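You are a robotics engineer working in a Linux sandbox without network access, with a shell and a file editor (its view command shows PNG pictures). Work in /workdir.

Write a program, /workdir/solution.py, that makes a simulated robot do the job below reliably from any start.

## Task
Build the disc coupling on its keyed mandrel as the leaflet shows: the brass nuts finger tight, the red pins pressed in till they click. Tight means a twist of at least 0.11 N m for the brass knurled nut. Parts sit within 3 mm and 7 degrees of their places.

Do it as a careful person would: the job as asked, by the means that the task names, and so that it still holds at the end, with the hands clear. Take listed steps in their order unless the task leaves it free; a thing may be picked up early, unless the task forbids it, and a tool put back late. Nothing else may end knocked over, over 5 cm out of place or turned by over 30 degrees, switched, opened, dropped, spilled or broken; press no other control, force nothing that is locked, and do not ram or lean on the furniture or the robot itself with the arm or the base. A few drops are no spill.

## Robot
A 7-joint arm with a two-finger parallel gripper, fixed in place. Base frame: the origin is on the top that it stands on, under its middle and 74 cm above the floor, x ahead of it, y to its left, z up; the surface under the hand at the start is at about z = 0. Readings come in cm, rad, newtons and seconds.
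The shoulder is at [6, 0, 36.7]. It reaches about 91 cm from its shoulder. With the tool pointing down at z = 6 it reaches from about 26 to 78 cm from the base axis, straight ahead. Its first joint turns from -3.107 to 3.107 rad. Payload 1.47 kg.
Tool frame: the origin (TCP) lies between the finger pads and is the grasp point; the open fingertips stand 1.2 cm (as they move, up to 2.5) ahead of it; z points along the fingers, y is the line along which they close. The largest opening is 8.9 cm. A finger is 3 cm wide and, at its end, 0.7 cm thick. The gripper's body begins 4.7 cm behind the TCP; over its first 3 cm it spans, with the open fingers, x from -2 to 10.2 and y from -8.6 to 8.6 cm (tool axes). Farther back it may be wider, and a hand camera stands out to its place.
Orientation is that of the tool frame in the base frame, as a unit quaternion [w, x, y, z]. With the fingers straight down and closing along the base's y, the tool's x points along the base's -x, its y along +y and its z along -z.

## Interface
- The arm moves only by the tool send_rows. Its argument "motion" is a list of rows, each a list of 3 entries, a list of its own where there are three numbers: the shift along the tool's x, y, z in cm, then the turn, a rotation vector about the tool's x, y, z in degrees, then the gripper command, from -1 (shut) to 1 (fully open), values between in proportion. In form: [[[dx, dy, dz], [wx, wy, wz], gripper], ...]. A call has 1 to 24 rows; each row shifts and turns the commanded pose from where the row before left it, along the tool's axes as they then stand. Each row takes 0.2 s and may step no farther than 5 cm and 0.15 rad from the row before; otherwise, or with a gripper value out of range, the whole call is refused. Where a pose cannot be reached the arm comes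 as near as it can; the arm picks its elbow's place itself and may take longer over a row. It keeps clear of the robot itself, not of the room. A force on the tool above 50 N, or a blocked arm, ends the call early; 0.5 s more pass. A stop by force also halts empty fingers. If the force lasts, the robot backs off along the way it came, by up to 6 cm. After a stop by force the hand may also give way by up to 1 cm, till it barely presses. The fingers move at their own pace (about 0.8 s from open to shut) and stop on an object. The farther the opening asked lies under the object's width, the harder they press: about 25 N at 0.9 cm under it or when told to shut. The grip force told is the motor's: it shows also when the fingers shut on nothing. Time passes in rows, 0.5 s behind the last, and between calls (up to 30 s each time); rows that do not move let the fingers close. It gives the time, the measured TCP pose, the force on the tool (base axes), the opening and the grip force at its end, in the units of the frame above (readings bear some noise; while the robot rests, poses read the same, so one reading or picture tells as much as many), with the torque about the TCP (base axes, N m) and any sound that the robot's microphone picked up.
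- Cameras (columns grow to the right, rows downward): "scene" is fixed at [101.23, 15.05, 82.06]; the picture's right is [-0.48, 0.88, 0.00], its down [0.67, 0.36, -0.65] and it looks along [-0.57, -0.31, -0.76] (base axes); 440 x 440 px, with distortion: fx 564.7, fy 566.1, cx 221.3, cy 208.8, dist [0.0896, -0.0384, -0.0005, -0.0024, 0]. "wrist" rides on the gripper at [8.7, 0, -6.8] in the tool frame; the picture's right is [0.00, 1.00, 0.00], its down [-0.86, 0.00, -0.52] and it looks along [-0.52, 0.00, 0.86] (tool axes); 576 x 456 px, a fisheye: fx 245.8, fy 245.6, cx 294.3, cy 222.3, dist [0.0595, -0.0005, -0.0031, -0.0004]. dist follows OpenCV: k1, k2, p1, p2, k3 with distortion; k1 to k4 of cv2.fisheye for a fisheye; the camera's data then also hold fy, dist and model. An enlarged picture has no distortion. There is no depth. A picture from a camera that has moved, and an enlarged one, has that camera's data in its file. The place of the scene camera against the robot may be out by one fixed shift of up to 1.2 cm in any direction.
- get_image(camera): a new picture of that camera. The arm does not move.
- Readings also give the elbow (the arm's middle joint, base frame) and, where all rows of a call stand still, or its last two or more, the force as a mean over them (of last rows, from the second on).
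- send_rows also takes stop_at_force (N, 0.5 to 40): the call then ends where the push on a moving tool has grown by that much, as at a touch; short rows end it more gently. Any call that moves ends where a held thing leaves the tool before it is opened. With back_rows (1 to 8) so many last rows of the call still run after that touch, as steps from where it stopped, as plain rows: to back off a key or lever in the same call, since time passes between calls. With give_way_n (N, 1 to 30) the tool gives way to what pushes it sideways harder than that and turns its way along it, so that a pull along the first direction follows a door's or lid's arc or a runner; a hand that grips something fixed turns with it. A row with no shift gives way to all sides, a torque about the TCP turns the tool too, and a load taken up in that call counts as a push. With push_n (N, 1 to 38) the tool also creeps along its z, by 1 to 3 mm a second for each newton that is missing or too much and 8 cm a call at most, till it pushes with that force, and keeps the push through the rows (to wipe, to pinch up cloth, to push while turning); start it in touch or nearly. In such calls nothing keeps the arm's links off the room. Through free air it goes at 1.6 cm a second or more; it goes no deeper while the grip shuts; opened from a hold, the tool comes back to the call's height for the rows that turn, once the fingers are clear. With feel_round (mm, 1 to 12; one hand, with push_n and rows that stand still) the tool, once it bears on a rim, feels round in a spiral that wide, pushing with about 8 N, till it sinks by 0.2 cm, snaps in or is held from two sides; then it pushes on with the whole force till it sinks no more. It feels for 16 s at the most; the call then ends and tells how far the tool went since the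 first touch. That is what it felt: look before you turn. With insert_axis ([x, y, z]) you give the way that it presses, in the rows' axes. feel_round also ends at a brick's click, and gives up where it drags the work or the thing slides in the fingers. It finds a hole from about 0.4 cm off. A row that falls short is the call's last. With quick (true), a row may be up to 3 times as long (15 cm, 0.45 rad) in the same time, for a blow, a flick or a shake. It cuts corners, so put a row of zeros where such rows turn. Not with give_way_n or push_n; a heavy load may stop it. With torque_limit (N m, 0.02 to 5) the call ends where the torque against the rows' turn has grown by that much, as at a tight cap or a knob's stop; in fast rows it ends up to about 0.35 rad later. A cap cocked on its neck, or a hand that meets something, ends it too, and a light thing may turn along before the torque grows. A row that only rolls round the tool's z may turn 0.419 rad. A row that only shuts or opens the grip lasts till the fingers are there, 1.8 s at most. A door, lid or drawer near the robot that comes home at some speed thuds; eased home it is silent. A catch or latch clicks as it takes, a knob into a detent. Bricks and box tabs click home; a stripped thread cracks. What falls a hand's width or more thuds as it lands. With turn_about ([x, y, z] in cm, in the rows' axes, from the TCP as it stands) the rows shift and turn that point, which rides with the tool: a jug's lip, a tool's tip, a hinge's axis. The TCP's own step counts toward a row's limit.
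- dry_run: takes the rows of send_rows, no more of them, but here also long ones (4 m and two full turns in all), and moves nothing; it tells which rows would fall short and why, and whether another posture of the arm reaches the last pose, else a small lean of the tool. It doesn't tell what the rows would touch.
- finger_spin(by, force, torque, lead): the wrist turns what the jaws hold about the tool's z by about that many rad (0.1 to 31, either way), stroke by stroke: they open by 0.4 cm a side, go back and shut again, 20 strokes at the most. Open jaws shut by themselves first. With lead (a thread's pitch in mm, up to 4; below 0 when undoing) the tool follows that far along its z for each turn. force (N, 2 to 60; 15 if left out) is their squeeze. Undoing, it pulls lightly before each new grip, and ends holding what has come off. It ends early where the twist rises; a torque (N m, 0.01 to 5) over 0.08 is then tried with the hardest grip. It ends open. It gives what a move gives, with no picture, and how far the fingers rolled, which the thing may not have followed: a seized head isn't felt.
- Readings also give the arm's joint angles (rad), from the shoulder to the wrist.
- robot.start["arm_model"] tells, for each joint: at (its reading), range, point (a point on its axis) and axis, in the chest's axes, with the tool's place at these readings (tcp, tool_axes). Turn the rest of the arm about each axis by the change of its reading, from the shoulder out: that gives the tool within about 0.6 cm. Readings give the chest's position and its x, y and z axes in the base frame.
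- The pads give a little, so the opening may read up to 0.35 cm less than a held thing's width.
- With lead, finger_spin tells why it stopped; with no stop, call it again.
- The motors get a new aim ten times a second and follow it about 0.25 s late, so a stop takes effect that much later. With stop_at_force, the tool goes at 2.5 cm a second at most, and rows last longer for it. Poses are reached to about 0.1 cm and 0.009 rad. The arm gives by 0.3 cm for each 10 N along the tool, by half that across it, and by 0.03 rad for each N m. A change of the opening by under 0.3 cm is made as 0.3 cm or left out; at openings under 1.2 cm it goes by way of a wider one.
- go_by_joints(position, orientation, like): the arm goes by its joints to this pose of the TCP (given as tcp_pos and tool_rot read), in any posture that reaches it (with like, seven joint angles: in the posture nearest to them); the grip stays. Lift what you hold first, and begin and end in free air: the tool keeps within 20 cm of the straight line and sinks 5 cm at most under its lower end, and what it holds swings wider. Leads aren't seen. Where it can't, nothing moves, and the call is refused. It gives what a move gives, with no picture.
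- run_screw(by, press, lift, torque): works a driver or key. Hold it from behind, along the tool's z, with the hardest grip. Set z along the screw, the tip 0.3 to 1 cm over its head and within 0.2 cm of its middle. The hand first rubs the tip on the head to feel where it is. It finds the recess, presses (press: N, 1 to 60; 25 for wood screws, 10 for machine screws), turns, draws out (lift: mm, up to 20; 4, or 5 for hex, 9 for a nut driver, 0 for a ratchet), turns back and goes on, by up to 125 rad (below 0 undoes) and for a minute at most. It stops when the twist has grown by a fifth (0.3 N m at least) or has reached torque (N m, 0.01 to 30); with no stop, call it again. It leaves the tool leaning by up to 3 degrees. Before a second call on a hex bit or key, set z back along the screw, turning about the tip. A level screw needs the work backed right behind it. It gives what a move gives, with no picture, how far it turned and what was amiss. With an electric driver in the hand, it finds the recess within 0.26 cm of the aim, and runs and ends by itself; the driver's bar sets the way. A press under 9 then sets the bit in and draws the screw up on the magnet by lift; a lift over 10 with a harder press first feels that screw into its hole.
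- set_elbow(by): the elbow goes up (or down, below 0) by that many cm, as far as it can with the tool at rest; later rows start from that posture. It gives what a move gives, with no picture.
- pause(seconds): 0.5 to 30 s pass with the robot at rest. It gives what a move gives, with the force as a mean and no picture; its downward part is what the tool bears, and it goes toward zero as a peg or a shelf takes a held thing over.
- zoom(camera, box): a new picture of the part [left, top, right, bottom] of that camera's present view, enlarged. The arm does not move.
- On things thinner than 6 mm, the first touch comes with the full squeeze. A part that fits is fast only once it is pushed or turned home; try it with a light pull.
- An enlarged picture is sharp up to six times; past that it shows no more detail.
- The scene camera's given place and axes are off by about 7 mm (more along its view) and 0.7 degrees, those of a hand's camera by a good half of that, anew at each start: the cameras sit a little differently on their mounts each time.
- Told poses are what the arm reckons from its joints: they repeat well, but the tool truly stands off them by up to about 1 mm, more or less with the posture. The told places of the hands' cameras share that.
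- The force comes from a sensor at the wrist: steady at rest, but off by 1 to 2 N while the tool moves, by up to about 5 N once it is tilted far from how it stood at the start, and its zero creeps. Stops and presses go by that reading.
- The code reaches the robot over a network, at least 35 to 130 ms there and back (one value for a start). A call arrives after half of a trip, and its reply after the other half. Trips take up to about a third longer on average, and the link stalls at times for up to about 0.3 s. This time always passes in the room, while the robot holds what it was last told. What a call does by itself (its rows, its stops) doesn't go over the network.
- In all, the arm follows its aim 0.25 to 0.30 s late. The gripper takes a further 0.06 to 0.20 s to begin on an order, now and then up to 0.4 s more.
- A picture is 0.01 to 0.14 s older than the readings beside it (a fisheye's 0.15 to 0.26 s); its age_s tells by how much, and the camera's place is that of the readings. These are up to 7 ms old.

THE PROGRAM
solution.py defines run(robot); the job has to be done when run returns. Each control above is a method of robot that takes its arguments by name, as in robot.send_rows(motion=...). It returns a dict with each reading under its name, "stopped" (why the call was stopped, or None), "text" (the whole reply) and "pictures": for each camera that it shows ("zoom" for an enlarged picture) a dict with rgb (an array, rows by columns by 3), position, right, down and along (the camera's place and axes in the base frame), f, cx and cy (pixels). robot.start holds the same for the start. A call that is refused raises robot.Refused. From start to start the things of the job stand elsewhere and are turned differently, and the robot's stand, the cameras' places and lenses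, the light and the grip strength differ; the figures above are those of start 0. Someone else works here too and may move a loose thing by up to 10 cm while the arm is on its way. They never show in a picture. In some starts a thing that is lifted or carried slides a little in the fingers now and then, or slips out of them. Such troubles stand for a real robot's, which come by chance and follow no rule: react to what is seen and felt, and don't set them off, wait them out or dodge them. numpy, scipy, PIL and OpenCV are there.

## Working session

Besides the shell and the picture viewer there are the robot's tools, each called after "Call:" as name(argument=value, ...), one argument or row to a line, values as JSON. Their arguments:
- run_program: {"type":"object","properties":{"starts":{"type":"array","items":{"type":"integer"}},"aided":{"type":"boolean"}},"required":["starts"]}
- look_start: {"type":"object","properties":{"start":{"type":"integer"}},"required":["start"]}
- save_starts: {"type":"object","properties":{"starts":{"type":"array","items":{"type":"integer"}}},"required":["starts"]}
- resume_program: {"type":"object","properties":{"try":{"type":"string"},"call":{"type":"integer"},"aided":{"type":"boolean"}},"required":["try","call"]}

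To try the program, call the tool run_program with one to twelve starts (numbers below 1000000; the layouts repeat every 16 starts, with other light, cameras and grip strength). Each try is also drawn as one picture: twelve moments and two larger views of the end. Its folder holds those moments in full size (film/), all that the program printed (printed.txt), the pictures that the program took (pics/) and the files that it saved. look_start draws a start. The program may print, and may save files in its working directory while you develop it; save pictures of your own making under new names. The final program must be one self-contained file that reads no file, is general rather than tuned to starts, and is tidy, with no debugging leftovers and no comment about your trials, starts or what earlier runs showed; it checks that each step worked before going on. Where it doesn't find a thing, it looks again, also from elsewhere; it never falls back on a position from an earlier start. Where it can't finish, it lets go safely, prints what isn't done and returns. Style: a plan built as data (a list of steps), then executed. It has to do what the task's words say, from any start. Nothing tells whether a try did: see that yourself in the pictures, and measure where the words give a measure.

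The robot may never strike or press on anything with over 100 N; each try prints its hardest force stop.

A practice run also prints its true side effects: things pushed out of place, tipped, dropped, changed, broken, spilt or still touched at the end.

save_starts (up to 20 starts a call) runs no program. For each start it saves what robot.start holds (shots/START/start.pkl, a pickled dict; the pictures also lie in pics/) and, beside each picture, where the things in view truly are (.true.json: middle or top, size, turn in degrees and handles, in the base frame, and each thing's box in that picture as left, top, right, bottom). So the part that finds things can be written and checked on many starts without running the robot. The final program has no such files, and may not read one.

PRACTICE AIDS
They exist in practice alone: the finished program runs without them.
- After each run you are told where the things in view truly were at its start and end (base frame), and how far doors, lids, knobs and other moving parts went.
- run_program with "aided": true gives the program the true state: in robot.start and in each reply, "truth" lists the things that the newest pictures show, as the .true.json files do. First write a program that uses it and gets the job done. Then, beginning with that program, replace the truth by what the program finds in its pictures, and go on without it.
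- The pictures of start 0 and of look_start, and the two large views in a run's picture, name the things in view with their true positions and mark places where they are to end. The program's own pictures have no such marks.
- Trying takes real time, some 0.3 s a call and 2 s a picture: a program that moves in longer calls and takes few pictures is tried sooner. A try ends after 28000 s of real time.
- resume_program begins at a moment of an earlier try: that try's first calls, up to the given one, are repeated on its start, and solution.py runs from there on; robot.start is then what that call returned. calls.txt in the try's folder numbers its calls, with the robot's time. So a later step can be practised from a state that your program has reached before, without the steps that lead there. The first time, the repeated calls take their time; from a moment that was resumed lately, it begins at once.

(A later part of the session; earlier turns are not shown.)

```bash
cd /workdir; cat src/d_arm.py src/e_bench.py
```

```text
# ---------------------------------------------------------------- the arm

class Kinematics:
    """The arm's model, for many postures at once."""

    def __init__(self, start):
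        model, chest = start["arm_model"], np.array(start["chest position"])
        self.rest = np.array(model["at"])
        self.low, self.high = np.array(model["range"]).T + [[0.06], [-0.06]]
        self.points = np.array(model["point"]) + chest
        self.axes = np.array(model["axis"]) / np.linalg.norm(model["axis"], axis=1)[:, None]
        self.tool = frame(np.array(model["tcp"]) + chest,
                          Rotation.from_matrix(np.array(model["tool_axes"]).T).as_matrix())
        self.shoulder = self.points[1]

    def forward(self, joints):
        """Tool poses, and a point on and the direction of each joint's axis."""
        rotation, offset = np.tile(np.eye(3), (len(joints), 1, 1)), np.zeros((len(joints), 3))
        points, axes = [], []
        for point, axis, angle in zip(self.points, self.axes, (joints - self.rest).T):
            points.append(rotation @ point + offset)
            axes.append(rotation @ axis)
            rotation = rotation @ Rotation.from_rotvec(angle[:, None] * axis).as_matrix()
            offset = points[-1] - rotation @ point
        poses = np.tile(np.eye(4), (len(joints), 1, 1))
        poses[:, :3, :3], poses[:, :3, 3] = rotation, offset
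        return poses @ self.tool, np.stack(points, axis=1), np.stack(axes, axis=1)

    def descend(self, targets, joints, rounds=40):
        """Damped least squares from the given postures; also tells which arrived."""
        joints = np.clip(joints, self.low, self.high)
        for _ in range(rounds):
            poses, points, axes = self.forward(joints)
            turns = targets[:, :3, :3] @ poses[:, :3, :3].transpose(0, 2, 1)
            error = np.hstack([(targets[:, :3, 3] - poses[:, :3, 3]) / 30,
                               Rotation.from_matrix(turns).as_rotvec()])
            if abs(error).max() < 1e-4:
                break
            slopes = np.concatenate([np.cross(axes, poses[:, None, :3, 3] - points) / 30, axes], 2)
            ease = np.tile([1, 1, 0.3, 1, 0.7, 1, 1], (len(joints), 1))
            for _ in range(2):
                eased = slopes * ease[..., None]
                normal = eased.transpose(0, 2, 1) @ eased + 4e-4 * np.eye(6)
                step = (eased @ np.linalg.solve(normal, error[..., None]))[..., 0] * ease
                ease = ease * ~(((joints <= self.low) & (step < 0))
                                | ((joints >= self.high) & (step > 0)))
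            step /= np.maximum(1, abs(step).max(axis=1) / 0.4)[:, None]
            joints = np.clip(joints + step, self.low, self.high)
        return joints, np.linalg.norm(error, axis=1) < 2e-3

    def strain(self, joints):
        """How far a posture is from an easy one: elbow up, joints well within their ranges."""
        room = np.minimum(joints - self.low, self.high - joints)
        return (abs(joints[..., 2]) + 0.3 * abs(joints[..., 4])
                + 3 * np.clip(0.3 - room, 0, None).sum(axis=-1)
                + 3 * np.clip(0.8 - joints[..., 3], 0, None))

    def solve(self, targets):
        """The easiest posture for each pose, and its strain (infinite if out of reach)."""
        targets = np.asarray(targets)
        wrist = targets[:, :3, 3] - 22 * targets[:, :3, 2] - self.shoulder
        bearing = np.arctan2(wrist[:, 1], wrist[:, 0])
        heading = np.arctan2(targets[:, 0, 1], -targets[:, 1, 1])
        seeds = np.tile([0, 0.3, 0, 2.1, 0, 0.7, 0], (3, len(targets), 1))
        seeds[..., 0] = bearing
        seeds[..., 6] = wrap(bearing - heading + np.array([[0], [0.9], [-0.9]]))
        joints, arrived = self.descend(np.tile(targets, (3, 1, 1)), seeds.reshape(-1, 7))
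        strain = np.where(arrived, self.strain(joints), np.inf).reshape(3, -1)
        best = strain.argmin(axis=0), np.arange(len(targets))
        return joints.reshape(3, -1, 7)[best], strain[best]

    def follow(self, target, joints):
        """The posture near `joints` that reaches the pose, or None."""
        joints, arrived = self.descend(target[None], np.array([joints], float))
        return joints[0] if arrived[0] else None


class Refusal(Setback):
    """The robot would not make a move."""


class Arm:
    """The robot's controls, in terms of poses, with its latest readings."""

    def __init__(self, robot):
        self.robot, self.model = robot, Kinematics(robot.start)
        self.mount, self.grip = Mount(), 1.0
        self.note(robot.start)
        self.aimed, self.wide = self.pose, Shot(robot.start["pictures"]["wrist"], self.mount)
        self.camera = inverse(self.pose) @ self.wide.told

    def note(self, reply):
        w, x, y, z = reply["tool_rot"]
        self.pose = frame(reply["tcp_pos"], Rotation.from_quat([x, y, z, w]).as_matrix())
        self.joints, self.opening = np.array(reply["joint angles"]), reply["opening"]
        self.force = np.array(reply.get("mean force", reply["wrist_force"]))
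        self.reply = reply
        return reply

    def command(self, name, **arguments):
        try:
            return self.note(getattr(self.robot, name)(**arguments))
        except self.robot.Refused as refusal:
            raise Refusal(f"{name} was refused: {refusal}") from None

    def rows(self, start, target, step):
        """Rows along the straight line between two poses."""
        change = untwist(inverse(start) @ target)
        count = int(np.ceil(max(np.linalg.norm(change[:3]) / step,
                                np.linalg.norm(change[3:]) / 0.12, 1)))
        turns = Rotation.from_rotvec(np.arange(count)[:, None] * change[3:] / count)
        return [[offset.tolist(), (change[3:] / count / DEG).tolist(), self.grip]
                for offset in turns.inv().apply(change[:3] / count)]

    def still(self, count):
        return [[[0, 0, 0], [0, 0, 0], self.grip]] * count

    def glide(self, target, step=2.0, **options):
        """Moves in a straight line; tells whether it got there without being stopped.

        Rows count from the commanded pose, about which the arm scatters a little, so only a
        share of the last miss is made good.
        """
        start = between(self.aimed, self.pose, 0.3)
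        rows, self.aimed = self.rows(start, target, step), target
        for first in range(0, len(rows), 24):
            if self.command("send_rows", motion=rows[first:first + 24], **options)["stopped"]:
                way, gone = (target - start)[:3, 3], (self.pose - start)[:3, 3]
                self.aimed = between(start, target, np.clip(gone @ way / (way @ way + 1e-9), 0, 1))
                return False
        return True

    def can_glide(self, target):
        rows = self.rows(self.pose, target, 5.0)
        return len(rows) <= 24 and not self.robot.dry_run(motion=rows).get("would fall short")

    def swing(self, posture):
        """Goes by the joints, in legs short enough to keep to an even course."""
        legs = int(np.ceil((abs(posture - self.joints) / [*[0.8] * 6, 1.7]).max()))
        postures = np.linspace(self.joints, posture, legs + 1)[1:]
        for pose, joints in zip(self.model.forward(postures)[0], postures):
            x, y, z, w = Rotation.from_matrix(pose[:3, :3]).as_quat().tolist()
            reply = self.command("go_by_joints", position=pose[:3, 3].tolist(),
                                 orientation=[w, x, y, z], like=joints.tolist())
            self.aimed = self.pose if reply["stopped"] else pose
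            if reply["stopped"]:
                raise Setback(f"the arm was stopped on its way: {reply['stopped']}")

    def jaws(self, opening):
        self.grip = float(np.clip(2 * opening / MAX_OPENING - 1, -1, 1))
        self.command("send_rows", motion=self.still(1))

    def settle(self):
        self.command("pause", seconds=0.5)

    def hand(self):
        return Body(hand_shape(self.opening), self.pose)

    def picture(self):
        return Shot(self.robot.get_image(camera="wrist")["pictures"]["wrist"], self.mount,
                    self.hand())

    def close_up(self, points, margin=0.5):
        """An enlarged picture that takes in the points and `margin` cm round them."""
        camera = self.pose @ self.camera @ self.mount.error
        points = np.reshape(points, (-1, 3))
        pixels = self.wide.project(points, camera)
        border = margin * self.wide.lens["f"] / np.linalg.norm(points[0] - camera[:3, 3])
        half = np.clip(np.ptp(pixels, axis=0).max() / 2 + border, 46, 165)
        size = np.array(self.wide.rgb.shape[1::-1])
        centre = np.clip((pixels.min(axis=0) + pixels.max(axis=0)) / 2, half, size - half)
        box = [int(value) for value in (*(centre - half), *(centre + half))]
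        return Shot(self.robot.zoom(camera="wrist", box=box)["pictures"]["zoom"], self.mount,
                    self.hand())


# ---------------------------------------------------------------- the bench

SEARCH_RANGE, TAPE_TINT = 46, (0.125, -0.185)
WAIST = {"spacer bush": BUSH_HEIGHT / 2, "brass nut": NUT_HEIGHT / 2, "red pin": 2.6}
RADIUS = {"spacer bush": 0.7, "brass nut": 0.8, "red pin": 0.7}
# For each kind, the height of its telling outline and the turn after which that repeats.
OUTLINES = {"pin block": (2.4, np.pi), "nut block": (1.0, np.pi),
            "studded hub": (HUB_HEIGHT, THIRD), "drilled hub": (FLANGE, THIRD),
            "flex ring": (RING_THICKNESS, THIRD), "brass nut": (NUT_HEIGHT, DEG),
            "spacer bush": (BUSH_HEIGHT, DEG)}
UPRIGHT = [0.3, 0.3, 0.01, 1e-4, 1e-4, 0.1]


class Grid:
    """Square cells over a patch of the bench; arrays on it are indexed [y, x]."""

    def __init__(self, centre, half, cell):
        self.cell, self.size = cell, int(2 * half / cell)
        self.corner = np.asarray(centre[:2], float) - half

    def points(self, z):
        x, y = np.meshgrid(*(self.corner[:, None] + self.cell * np.arange(self.size)))
        return np.dstack([x, y, np.full_like(x, z)])

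    def place(self, row, column):
        return self.corner + self.cell * np.array([column, row])

    def index(self, points):
        cells = np.rint((points[..., :2] - self.corner) / self.cell).astype(int)
        cells = np.clip(cells, 0, self.size - 1)
        return cells[..., 1], cells[..., 0]

    def stencil(self, half):
        steps = self.cell * np.arange(-int(half / self.cell), int(half / self.cell) + 1)
        return np.meshgrid(steps, steps)

    def grow(self, mask, by):
        """The mask grown by so many cm, or shrunk if that is negative."""
        if by < 0:
            return ~self.grow(mask == 0, -by)
        distance = cv2.distanceTransform((mask == 0).astype(np.uint8), cv2.DIST_L2, 5)
        return distance * self.cell <= by

    def peaks(self, score, floor, apart, count):
        score, found = score.copy(), []
        while len(found) < count and score.max() > floor:
            row, column = np.unravel_index(score.argmax(), score.shape)
            found.append((row, column))
            cv2.circle(score, (int(column), int(row)), int(apart / self.cell), -1, -1)
        return found


def mean_over(image, stencil):
    return cv2.filter2D(image.astype(np.float32), -1, (stencil / stencil.sum()).astype(np.float32),
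                        borderType=cv2.BORDER_CONSTANT)


def plate_guesses(shots):
    """Likely poses of the mandrel's plate: blue rectangles of its size with green round them."""
    grid = Grid((10, 0), 85, 0.5)
    points, blue, green, views = grid.points(PLATE_TOP), 0, 0, 0
    for shot in shots:
        pixels = shot.project(points)
        rgb = sample(shot.smooth, pixels)
        seen = shot.contains(pixels) & (rgb.mean(axis=2) > 0.12)
        red_tint, blue_tint = np.moveaxis(chroma(rgb), 2, 0)
        blue = blue + seen * ((blue_tint > 0.03) & (red_tint < -0.05))
        green = green + seen * ((blue_tint < -0.02) & (red_tint < -0.03))
        views = views + seen
    blue, green = blue / np.maximum(views, 1), green / np.maximum(views, 1)
    x, y = grid.stencil(10)
    yaws, scores = np.arange(0, np.pi, 7.5 * DEG), []
    for yaw in yaws:
        distance = slab(-4.8, 4.8, -5.2, 5.2)(*polar(np.hypot(x, y), np.arctan2(y, x) - yaw))
        scores.append(mean_over(blue - green, distance < 0)
                      + mean_over(green - blue, (distance > 0) & (distance < 2)))
    scores = np.array(scores)
    return [shift(*grid.place(*cell)) @ turn(z=yaws[scores[:, cell[0], cell[1]].argmax()])
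            for cell in grid.peaks(scores.max(axis=0), 0.7, 8, 3)]


def bench_tint(shots, plate):
    """The chroma of the bench top, as seen round the plate."""
    places = apply(plate, [(*polar(radius, angle), 0) for radius in (9, 12, 15)
                           for angle in np.arange(0, 2 * np.pi, 0.1)])
    return np.median(np.vstack([chroma(sample(shot.smooth, shot.project(places)))
                                [shot.sees(places)] for shot in shots]), axis=0)


def patches(mask, area):
    """The mask without its specks and without patches smaller than `area`."""
    mask = cv2.morphologyEx(mask.astype(np.uint8), cv2.MORPH_OPEN, np.ones((3, 3)))
    _, labels, stats, _ = cv2.connectedComponentsWithStats(mask)
    return mask & (stats[:, cv2.CC_STAT_AREA] > area)[labels]


def bare_bench(shot, tint, known):
    """The pixels that show the bare bench top, the yellow tape on it or the `known` points."""
    colour, lit = chroma(shot.smooth) - tint, shot.smooth.mean(axis=2) > 0.09
    bare = patches(lit & (np.linalg.norm(colour, axis=2) < 0.042), 150)
    marks = patches(lit & (np.linalg.norm(colour - TAPE_TINT, axis=2) < 0.045), 300)
    pixels = shot.project(known)
    marks[tuple(pixels[shot.contains(pixels, 0)].astype(int).T[::-1])] = 1
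    return (bare | cv2.dilate(marks, np.ones((9, 9)))).astype(np.float32)


def carve(grid, shots, tint, plate, known):
    """How high unknown things may stand on each cell, and on which cells parts may lie.

    Air is free where some picture shows the bare bench through it.  A large hidden area is
    taken for a leaflet, whose face leans away from the plate.
    """
    masks, ground = [bare_bench(shot, tint, known) for shot in shots], grid.points(0)

    def free(points):
        pixels = [shot.project(points) for shot in shots]
        return np.any([(sample(mask, where) > 0.7) & shot.contains(where)
                       for shot, mask, where in zip(shots, masks, pixels)], axis=0)

    bare = grid.grow(grid.grow(free(ground), -0.5), 0.5)
    outline = cv2.convexHull(cv2.findNonZero(bare.astype(np.uint8)))
    top = grid.grow(cv2.fillConvexPoly(np.zeros(bare.shape, np.uint8), outline, 1), -1.5)
    hidden = ~bare
    for shot, mask in zip(shots, masks):
        pixels = shot.project(ground)
        fingertips = shot.project(apply(shot.hand.pose, (FINGER_HALF_WIDTH, 0, 2.5)))[1]
        hidden |= (shot.contains(pixels) & (pixels[..., 1] < fingertips - 15)
                   & (sample(mask, pixels) < 0.5))
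    from_stand = STAND.solids[0][0](ground[..., 0], ground[..., 1])
    hidden &= from_stand > 3
    large = hidden & grid.grow(grid.grow(hidden, -8), 11)
    large = top & grid.grow(grid.grow(large, 5), -5)
    heights, small = np.float32(STAND_TOP * (from_stand < 0.2)), top & hidden & ~large
    levels = [0.8, 1.2, *np.arange(1.6, 4.1, 0.6), *np.arange(5, 10)]
    for z, above in zip(levels, levels[1:]):
        heights[small] = np.where(free(ground[small] + z * UP), heights[small], above)
    heights = np.maximum(heights, 7 * (grid.grow(heights > 6.5, 1) & (from_stand > 2)))
    heights[np.linalg.norm(ground, axis=2) < COLUMN_RADIUS] = COLUMN_TOP
    inward = -np.sign((ground - plate[:3, 3]) @ plate[:3, 0])[..., None] * plate[:3, 0]
    behind = large.copy()
    for depth in np.arange(0.5, 10, 0.5):
        heights[behind] = min(TALLEST, 3 * depth + 1)
        behind &= large[grid.index(ground + depth * inward)]
    return heights, top & ~grid.grow(large, -1.5) & (from_stand > 0)


def from_above(grid, shots, z, values):
    """The mean over the pictures of `values` of each, laid flat on the plane at height z."""
    points = grid.points(z)
    total, views = np.zeros((2, *points.shape[:2], 2), np.float32)
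    for shot in shots:
        coarse = shot.contains(shot.project(points[::8, ::8]))
        left, top, width, height = 8 * np.array(cv2.boundingRect(coarse.astype(np.uint8)))
        window = np.s_[top:top + height, left:left + width]
        if width:
            pixels = shot.project(points[window])
            seen = shot.contains(pixels)[..., None]
            total[window] += seen * values(shot, pixels)
            views[window] += seen
    return total / np.maximum(views, 1.3)


def outline_guesses(grid, shots, shape, z, yaws, count):
    """Upright poses where the edges of a shape at height z match those in the pictures."""
    field = from_above(grid, shots, z, lambda s, at: edge_field(sample(s.features, at), 0.015))
    field = cv2.GaussianBlur(field, (0, 0), 0.7)
    middle, scores = int(shape.extent / grid.cell) + 1, []
    for yaw in yaws:
        edges = moved(turn(z=yaw), shape.rims[abs(shape.rims[:, 2] - z) < 0.1])
        columns, rows = (np.rint(edges[:, :2] / grid.cell).astype(int) + middle).T
        kernel = np.zeros((2 * middle + 1, 2 * middle + 1, 2), np.float32)
        dx, dy = edges[:, 3:5].T
        wanted = np.column_stack([dy ** 2 - dx ** 2, -2 * dx * dy])
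        np.add.at(kernel, (rows, columns), wanted / len(edges))
        scores.append(sum(cv2.filter2D(field[..., k], -1, kernel[..., k]) for k in (0, 1)))
    scores = np.array(scores)
    return [shift(*grid.place(*cell)) @ turn(z=yaws[scores[:, cell[0], cell[1]].argmax()])
            for cell in grid.peaks(scores.max(axis=0), 0.15, 1.2, count)]


class Part:
    """A thing of the job and where it was last seen."""

    def __init__(self, kind, pose):
        self.kind, self.shape, self.pose = kind, SHAPES[kind], pose

    @property
    def body(self):
        return Body(self.shape, self.pose)

    @property
    def middle(self):
        """The middle of a sleeve or of a pin's head; for other things, that of the foot."""
        return apply(self.pose, (0, 0, WAIST.get(self.kind, 0)))

    @property
    def upright(self):
        return self.pose[2, 2] > 0.95

    @property
    def points(self):
        return apply(self.pose, self.shape.skin)

    def covers(self, place, margin=0.4):
        """Whether the part, seen from above, comes within `margin` of a place."""
        points = np.vstack([self.points, self.middle])
        return np.hypot(*(points[:, :2] - place[:2]).T).min() < margin


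def joined(parts):
    """Upright parts as one body, in the frame of the first."""
    def placed(outline, back):
        return lambda x, y: outline(*(row[0] * x + row[1] * y + row[3] for row in back[:2]))

    solids, rims, barrels = [], [], []
    for part in parts:
        local = inverse(parts[0].pose) @ part.pose
        solids += [(placed(outline, inverse(local)), bottom + local[2, 3], top + local[2, 3])
                   for outline, bottom, top in part.shape.solids]
        barrels += [(*apply(local, (x, y, 0))[:2], radius, bottom + local[2, 3], top + local[2, 3])
                    for x, y, radius, bottom, top in part.shape.barrels]
        rims.append(moved(local, part.shape.rims))
    return Body(Shape(solids, rims, barrels), parts[0].pose)


def lying(kind, place, heading=0.0, pitch=0.0):
    """The pose of a sleeve or pin on its side, with its lower end towards `heading`."""
    return (shift(*place[:2], RADIUS[kind] + 0.45 * abs(pitch)) @ turn(z=heading)
            @ turn(y=-np.pi / 2 - pitch) @ shift(z=-WAIST[kind]))


def shank_heading(head, shots):
    """The way from a pin's head along which a narrow streak stands out from its ground."""
    headings = np.arange(0, 2 * np.pi, 4 * DEG)
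    strip = np.array([[(x, y, 0) for x in np.arange(1.0, 2.3, 0.2)] for y in (-0.55, 0, 0.55)])
    points, score = np.array([head + apply(turn(z=heading), strip) for heading in headings]), 0
    for shot in shots:
        left, middle, right = np.moveaxis(sample(shot.features, shot.project(points)), 1, 0)
        score += np.minimum(*np.linalg.norm([middle - left, middle - right], axis=-1)).mean(axis=1)
    return headings[(score + np.roll(score, 1) + np.roll(score, -1)).argmax()]


def locate_lying(kind, place, heading, shots, plate, others=()):
    """Fits a sleeve or pin on its side, flat or propped on the plate."""
    flat = lying(kind, place, heading)
    propped = SHAPES["mandrel"].covers(apply(inverse(plate), flat[:3, 3]), 0.1)
    part = Part(kind, lying(kind, place, heading, 22 * DEG * propped))
    ranges = {0: (0.3, 0.1), 1: (0.3, 0.1), 5: (10 * DEG, 3 * DEG)}
    spread = [0.3, 0.3, 0.02 + 0.1 * propped, 1e-4, 0.005 + 0.1 * propped, 0.2]
    return locate(part.body, shots, ranges, spread, others, frame(part.middle) @ turn(z=heading))


def turn_to_keyway(pose, shots, others=()):
    """The hub's pose among three like ones that has the dark keyway on its x axis."""
    slot = [(x, y, HUB_HEIGHT) for x in (1.13, 1.2, 1.27) for y in (-0.15, 0, 0.15)]
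    poses = [pose @ turn(z=angle) for angle in KEY_SIDE]
    return min(poses, key=lambda p: brightness(shots, apply(p, slot), others) or 1)


def top_tint(part, shots, tint):
    """How much redder and bluer than the bench a sleeve's top looks in each picture."""
    points = apply(part.pose, arc(0.55, 2 * WAIST[part.kind], 12)[:, :3])
    return np.array([np.median(chroma(sample(shot.smooth, shot.project(points))), axis=0) - tint
                     for shot in shots]).T


def facing(shots, place):
    """The pictures that show a place, the one from straightest above first."""
    return sorted((shot for shot in shots if shot.sees(np.array([place], float))[0]),
                  key=lambda shot: np.hypot(*(shot.eye - place)[:2]))


def find_pins(shots, plate, is_open):
    grid, pins = Grid(plate[:3, 3], SEARCH_RANGE, 0.125), []
    redness = from_above(grid, shots, 1.0, lambda shot, at: chroma(sample(shot.smooth, at)))
    redness = mean_over(np.minimum(redness[..., 0], 0.4), disc(0.6)(*grid.stencil(0.7)) < 0)
    for cell in grid.peaks(redness, 0.23, 1.2, 12):
        head = np.array([*grid.place(*cell), 0.9])
        views = facing(shots, head)[:3]
        if views and is_open(head):
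            fit = locate_lying("red pin", head, shank_heading(head, views), views, plate)
            if fit.quality > 0.3:
                pins.append(Part("red pin", fit.pose))
    return pins


def rate_upright(kind, shots, plate, tint, is_open):
    """Upright things of a kind that the pictures may show, each with the quality of its fit."""
    (z, symmetry), sleeve = OUTLINES[kind], kind in WAIST
    grid = Grid(plate[:3, 3], SEARCH_RANGE, 0.125 if sleeve else 0.2)
    yaws = np.arange(0, symmetry, 4 * DEG)
    for guess in outline_guesses(grid, shots, SHAPES[kind], z, yaws, 20 if sleeve else 2):
        views = facing(shots, guess[:3, 3])[:3]
        if views and is_open(guess[:3, 3]):
            pose, quality = refine(Body(SHAPES[kind], guess), views, UPRIGHT, reach=0.25)
            part = Part(kind, turn_to_keyway(pose, views) if "hub" in kind else pose)
            if sleeve:
                red, blue = top_tint(part, views, tint)
                quality += (blue.min() < -0.02) * (0.15 if kind == "brass nut" else -0.3)
                quality *= red.max() > 0.03
            yield quality, part


def find_parts(shots, plate, tint, is_open):
    """The loose things that stand or lie wherever `is_open` allows, the surest first."""
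    found = find_pins(shots, plate, is_open)

    def vacant(place):
        return is_open(place) and not any(part.covers(place) for part in found)

    for kinds in (OUTLINES.keys() - WAIST.keys(), OUTLINES.keys() & WAIST.keys()):
        rated = [pair for kind in kinds for pair in rate_upright(kind, shots, plate, tint, vacant)]
        for quality, part in sorted(rated, key=lambda pair: -pair[0]):
            if quality > 0.6 and vacant(part.middle):
                found.append(part)
    return found
```

```bash
cd /workdir; cat src/f_plan.py
```

```text
# ---------------------------------------------------------------- keeping clear

CRUISE = 6.5
POISE = (-0.36, 0.0, 2.42, 0.0, 0.8)


class Bench:
    """What is known of the bench: the mandrel, what is built on it and what lies about."""

    def __init__(self, plate):
        self.mandrel, self.built, self.loose = Part("mandrel", plate), [], []
        self.grid = Grid(plate[:3, 3], 66, 0.4)
        self.relief = np.full((self.grid.size, self.grid.size), TALLEST, np.float32)
        self.tint = self.open = None

    @property
    def parts(self):
        return [self.mandrel, *self.built, *self.loose]

    def guides(self, kind):
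        """The built parts by which a part of this kind is aimed, its base first."""
        stack = [self.mandrel, *self.built]
        return stack[[part.kind for part in stack].index(JOINTS[kind].base):]

    def seat(self, kind, slot, base=None):
        """Where a part belongs, given where its base is seen.

        The drilled hub shares the play of the key between the mandrel and the ring.
        """
        base = self.guides(kind)[0].pose if base is None else base
        play = wrap(yaw_of(base) - yaw_of(self.mandrel.pose)) * (kind == "drilled hub")
        return seat(kind, slot, base) @ turn(z=-0.3 * play)

    def take_stock(self, wide_shots, close_ups):
        """Finds the loose parts anew, and the relief of whatever else stands there."""
        self.tint, self.loose = bench_tint(wide_shots, self.mandrel.pose), []
        self.map_relief(wide_shots + close_ups)
        self.loose = find_parts(close_ups, self.mandrel.pose, self.tint, self.is_open)
        self.map_relief(wide_shots + close_ups)

    def map_relief(self, shots):
        known = np.vstack([STAND.skin, *(part.points for part in self.parts)])
        self.relief, self.open = carve(self.grid, shots, self.tint, self.mandrel.pose, known)

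    def is_open(self, place):
        on_plate = self.mandrel.shape.covers(apply(inverse(self.mandrel.pose), place), 0)
        return self.open[self.grid.index(place)] and not on_plate


class Obstacles:
    """How high things stand on a patch of the bench, when grown by various margins."""

    def __init__(self, bench, parts, grid):
        self.grid, self.grown = grid, {}
        self.heights = bench.relief[bench.grid.index(grid.points(0))]
        for part in parts:
            points = part.points
            np.maximum.at(self.heights, grid.index(points), points[:, 2])
        self.heights[[0, -1]] = self.heights[:, [0, -1]] = 0

    def headroom(self, points, margin):
        """The least height of the points over what stands within `margin` of them."""
        if margin not in self.grown:
            x, y = self.grid.stencil(margin + 1e-6)
            self.grown[margin] = cv2.dilate(self.heights, np.uint8(np.hypot(x, y) < margin + 0.03))
        return (points[..., 2] - self.grown[margin][self.grid.index(points)]).min()


class Planner:
    """Chooses grasps and ways that the arm can reach and that touch nothing."""

    SQUEEZES = [(0.7, 1.5, 0.0), (0.4, 1.0, 0.7), (0.2, 0.6, 2.0)]

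    def __init__(self, model, bench, parts):
        self.model, self.bench, self.parts, self.patches = model, bench, parts, {}
        self.wide = Obstacles(bench, parts, bench.grid)

    def near(self, place):
        key = tuple(np.rint(place[:2] / 6))
        if key not in self.patches:
            self.patches[key] = Obstacles(self.bench, self.parts, Grid(6 * np.array(key), 28, 0.1))
        return self.patches[key]

    def tightness(self, pose, openings):
        """A cost for how little room the hand has at a pose; infinite if it would touch."""
        fingers, rest = (apply(pose, np.vstack(cloud))
                         for cloud in zip(*(hand_points(round(w, 1)) for w in openings)))
        obstacles = self.near(pose[:3, 3])
        for finger_margin, margin, cost in self.SQUEEZES:
            if (obstacles.headroom(fingers, finger_margin) > 0.09
                    and obstacles.headroom(rest, margin) > margin):
                return cost
        return np.inf

    def arm_is_clear(self, joints):
        poses, points, _ = self.model.forward(np.atleast_2d(joints))
        flange = poses[:, :3, 3] - 24 * poses[:, :3, 2]
        links = [np.linspace(points[:, 5], end, 4) for end in (flange, points[:, [3, 5]].mean(1))]
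        links = np.reshape(links, (-1, 3))
        links = links[np.hypot(*(links - self.model.shoulder)[:, :2].T) > 22]
        return not len(links) or self.wide.headroom(links, 5.5) > 5.5

    def rank(self, poses, openings, costs):
        """Yields (index, cost, joints) for the usable poses, the best first."""
        costs = np.array([cost + self.tightness(pose, widths) if np.isfinite(cost) else cost
                          for pose, widths, cost in zip(poses, openings, costs)])
        roomy = np.flatnonzero(np.isfinite(costs))
        if len(roomy):
            joints, strain = self.model.solve(np.array(poses)[roomy])
            total = costs[roomy] + strain + 0.15 * abs(joints[:, 6])
            for k in np.argsort(total)[:np.isfinite(total).sum()]:
                pose, cloud = poses[roomy[k]], hand_cloud(max(openings[roomy[k]]))
                lifted = raised(pose, self.shortfall(pose, cloud) + 1)
                if self.arm_is_clear(joints[k]) and self.model.follow(lifted, joints[k]) is not None:
                    yield roomy[k], total[k], joints[k]

    def shortfall(self, poses, cloud):
        """By how much points that ride with the tool are too low for travel at these poses."""
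        poses = np.reshape(poses, (-1, 4, 4))
        points = cloud @ poses[:, :3, :3].transpose(0, 2, 1) + poses[:, None, :3, 3]
        return max(0.0, 2.2 - self.wide.headroom(points, 2.0), CRUISE - points[..., 2].min())

    def way_is_clear(self, first, last, cloud):
        joints = np.linspace(first, last, int(abs(last - first).max() / 0.02) + 2)
        return (self.shortfall(self.model.forward(joints)[0], cloud) < 0.8
                and self.arm_is_clear(joints))

    def postures_above(self, joints):
        """Postures to pass through on the way from or to the given one."""
        pose = self.model.forward(joints[None])[0][0]
        bearing = np.arctan2(pose[1, 3], pose[0, 3] - self.model.shoulder[0])
        found = [self.model.follow(raised(pose, height), joints) for height in (5, 12, 22)]
        return [joints, *(posture for posture in found if posture is not None),
                np.array([bearing, *POISE, joints[6]])]

    def routes(self, first, last, cloud):
        """Yields clear ways between two postures, as lists of postures, the shortest first."""
        ways = [np.array([first, out, back, last])
                for out, back in product(self.postures_above(first), self.postures_above(last))]
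        for way in sorted(ways, key=lambda w: abs(np.diff(w, axis=0))[:, :6].max(axis=1).sum()):
            if all(self.way_is_clear(*leg, cloud) for leg in zip(way, way[1:])):
                yield [end for begin, end in zip(way, way[1:]) if abs(end - begin).max() > 1e-3]

    def free_spots(self, near):
        """Places on the bare bench with room round them, in easy reach and not far off."""
        grid = self.bench.grid
        points, bare = grid.points(0)[..., :2], (self.wide.heights < 0.1) & self.bench.open
        room = grid.cell * cv2.distanceTransform(bare.astype(np.uint8), cv2.DIST_L2, 5)
        reach, detour, from_plate = (np.linalg.norm(points - place[:2], axis=2) for place in
                                     (self.model.shoulder, near, self.bench.mandrel.middle))
        score = (20 + np.minimum(room, 8) - 0.04 * detour - 0.15 * abs(from_plate - 16)
                 - 0.3 * np.clip(abs(reach - 48) - 10, 0, None))
        return [grid.place(*cell) for cell in grid.peaks(score * (room > 3.5), 0, 6, 8)]


# ---------------------------------------------------------------- grasps

Grasp = namedtuple("Grasp", "pose width opening cost fit_to_place")


def pinch(point, floor, width, heading, tilt=0.0, offset=0.0, cost=0.0, fit_to_place=True,
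          slack=0.9, roll=0.0):
    """A grasp round `point` with the fingers' lowest corner at the height `floor`.

    The point lies `offset` from the middle of the pads, towards the camera.
    """
    to_corner = FINGER_HALF_WIDTH + offset * np.sign(tilt)
    depth = (point[2] - floor - to_corner * abs(np.sin(tilt))) / np.cos(tilt)
    pose = (frame(point) @ hand_down(heading) @ turn(x=roll) @ turn(y=tilt)
            @ shift(-offset, 0, depth - tip_depth(width)))
    return Grasp(pose, width, min(width + slack, MAX_OPENING), cost if depth > 0.12 else np.inf,
                 fit_to_place)


def grasps(part, north):
    """The ways to take hold of a part as it lies; some only serve to move it elsewhere."""
    headings, yaw = north + np.arange(0, 360, 15) * DEG, yaw_of(part.pose)
    corner = [(tilt * DEG, -1.1 * np.sign(tilt), 1 + abs(tilt) / 20) for tilt in (-35, -20, 20, 35)]
    if not part.upright:
        return list(lying_grasps(part))
    if part.kind == "studded hub":
        return [pinch(apply(part.pose, (*polar(1.28, arm), 2.35)), 1.3 - abs(tilt) / 30, 7.04,
                      yaw + arm + side * np.pi / 2, tilt * DEG, cost=abs(tilt) / 8, slack=1.6)
                for arm, side, tilt in product(STUD_SIDE, (-1, 1), (0, -20, 20))]
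    if part.kind == "drilled hub":
        return [pinch(apply(part.pose, (0, 0, 2.2)), 1.25, 3.8, heading, tilt, offset / 2, cost)
                for heading in headings for tilt, offset, cost in [(0, 0, 0), *corner[1:3]]]
    if part.kind == "flex ring":
        return [pinch(apply(part.pose, (*polar(BOLT_CIRCLE, bush), 0.9)), 0.47, 1.4,
                      yaw + bush + np.pi + aside, tilt, offset, cost + 0.5 * abs(aside))
                for bush, aside in product(KEY_SIDE, np.arange(-150, 181, 30) * DEG)
                for tilt, offset, cost in [(0, 0, 0), *corner[1:3]]]
    point, nut = part.middle + 0.2 * UP, part.kind == "brass nut"
    holds = [(0, offset, 2 * abs(offset)) for offset in (0, -0.55, 0.55, -1.1, 1.1)] + corner
    return [pinch(point + 0.2 * nut * UP, point[2] - 0.45, 2 * RADIUS[part.kind], heading, tilt,
                  offset, cost + 3 * (slack < 0.9), not (nut and offset), slack)
            for heading, (tilt, offset, cost), slack in product(headings, holds, (0.9, 0.5))]


def lying_grasps(part):
    """Grasps of a pin or sleeve on its side: by its sides, or a pin by its shank or its ends.

    To be stood up, it is held with the fingers slanting towards its lower end.
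    """
    axis = -part.pose[:3, 2]
    ahead, pitch = np.arctan2(axis[1], axis[0]), np.arcsin(axis[2])
    holds = [(part.middle, 2 * RADIUS[part.kind], 0.0, 0.0)]
    if part.kind == "red pin":
        holds += [(apply(part.pose, (0, 0, 0.9)), 0.6, 0.0, 4.0),
                  (apply(part.pose, (0, 0, PIN_LENGTH / 2)), PIN_LENGTH, np.pi / 2, 4.0)]
    for (point, width, across, extra), side, tilt, offset, (under, slack) in product(
            holds, (1, -1), np.arange(-40, 61, 10) * DEG, (-1.25, -1.1, -0.6, 0, 0.6, 1.1, 1.25),
            [(0.55, 0.9), (0.32, 0.55)]):
        slant = side * tilt - pitch
        to_place = not extra and side > 0 and slant > 34 * DEG and offset == -1.1
        cost = abs(slant - 50 * DEG) * 3 if to_place else 0.5 + abs(tilt) + abs(offset) / 2
        grasp = pinch(point, point[2] - under, width, ahead + across + (side < 0) * np.pi, tilt,
                      offset, cost + extra + 3 * (slack < 0.9), to_place, slack,
                      -0.6 * side * pitch * bool(across))
        yield grasp if clasps(grasp, part) else grasp._replace(cost=np.inf)


def clasps(grasp, part):
    """Whether nothing wider than the grasp comes between the pads."""
    x, y, z = apply(inverse(grasp.pose), part.points).T
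    between = (abs(x) < FINGER_HALF_WIDTH + 0.15) & (z < tip_depth(grasp.width) + 0.15)
    return not (abs(y[between]) > grasp.width / 2 + 0.25).any()


# ---------------------------------------------------------------- where parts go

# `rise` is the seat's height on its base; the part first meets its guide `entry` above the
# seat, and the fingers let go of it `release` above the seat.
Joint = namedtuple("Joint", "base angles rise entry release")
RING_SEAT = HUB_HEIGHT + BUSH_HEIGHT
JOINTS = {
    "studded hub": Joint("mandrel", None, PLATE_TOP, MANDREL_TOP - PLATE_TOP, 0),
    "spacer bush": Joint("studded hub", STUD_SIDE, HUB_HEIGHT, STUD_TOP - HUB_HEIGHT, 0),
    "flex ring": Joint("studded hub", None, RING_SEAT, STUD_TOP - RING_SEAT, 0),
    "brass nut": Joint("studded hub", STUD_SIDE, RING_SEAT + RING_THICKNESS, 0.8, 0.6),
    "drilled hub": Joint("studded hub", None, RING_SEAT + RING_HEIGHT, 1.3, 0),
    "red pin": Joint("drilled hub", KEY_SIDE, FLANGE - PIN_SHANK, PIN_SHANK, 1.0)}


def seat(kind, slot, base):
    """Where a part belongs, given the pose of the part that it goes on."""
    joint = JOINTS[kind]
    return base @ shift(*(polar(BOLT_CIRCLE, joint.angles[slot]) if joint.angles else (0, 0)),
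                        joint.rise)


def like_turns(kind):
    """The turns about its axis that make no difference to a part."""
    if kind in WAIST:
        return [turn(z=angle) for angle in np.arange(0, 360, 15) * DEG]
    return [turn(z=angle) for angle in (KEY_SIDE if kind == "flex ring" else [0])]


def nominal_seat(kind, slot, plate):
    base = JOINTS[kind].base
    return seat(kind, slot, plate if base == "mandrel" else nominal_seat(base, 0, plate))
```

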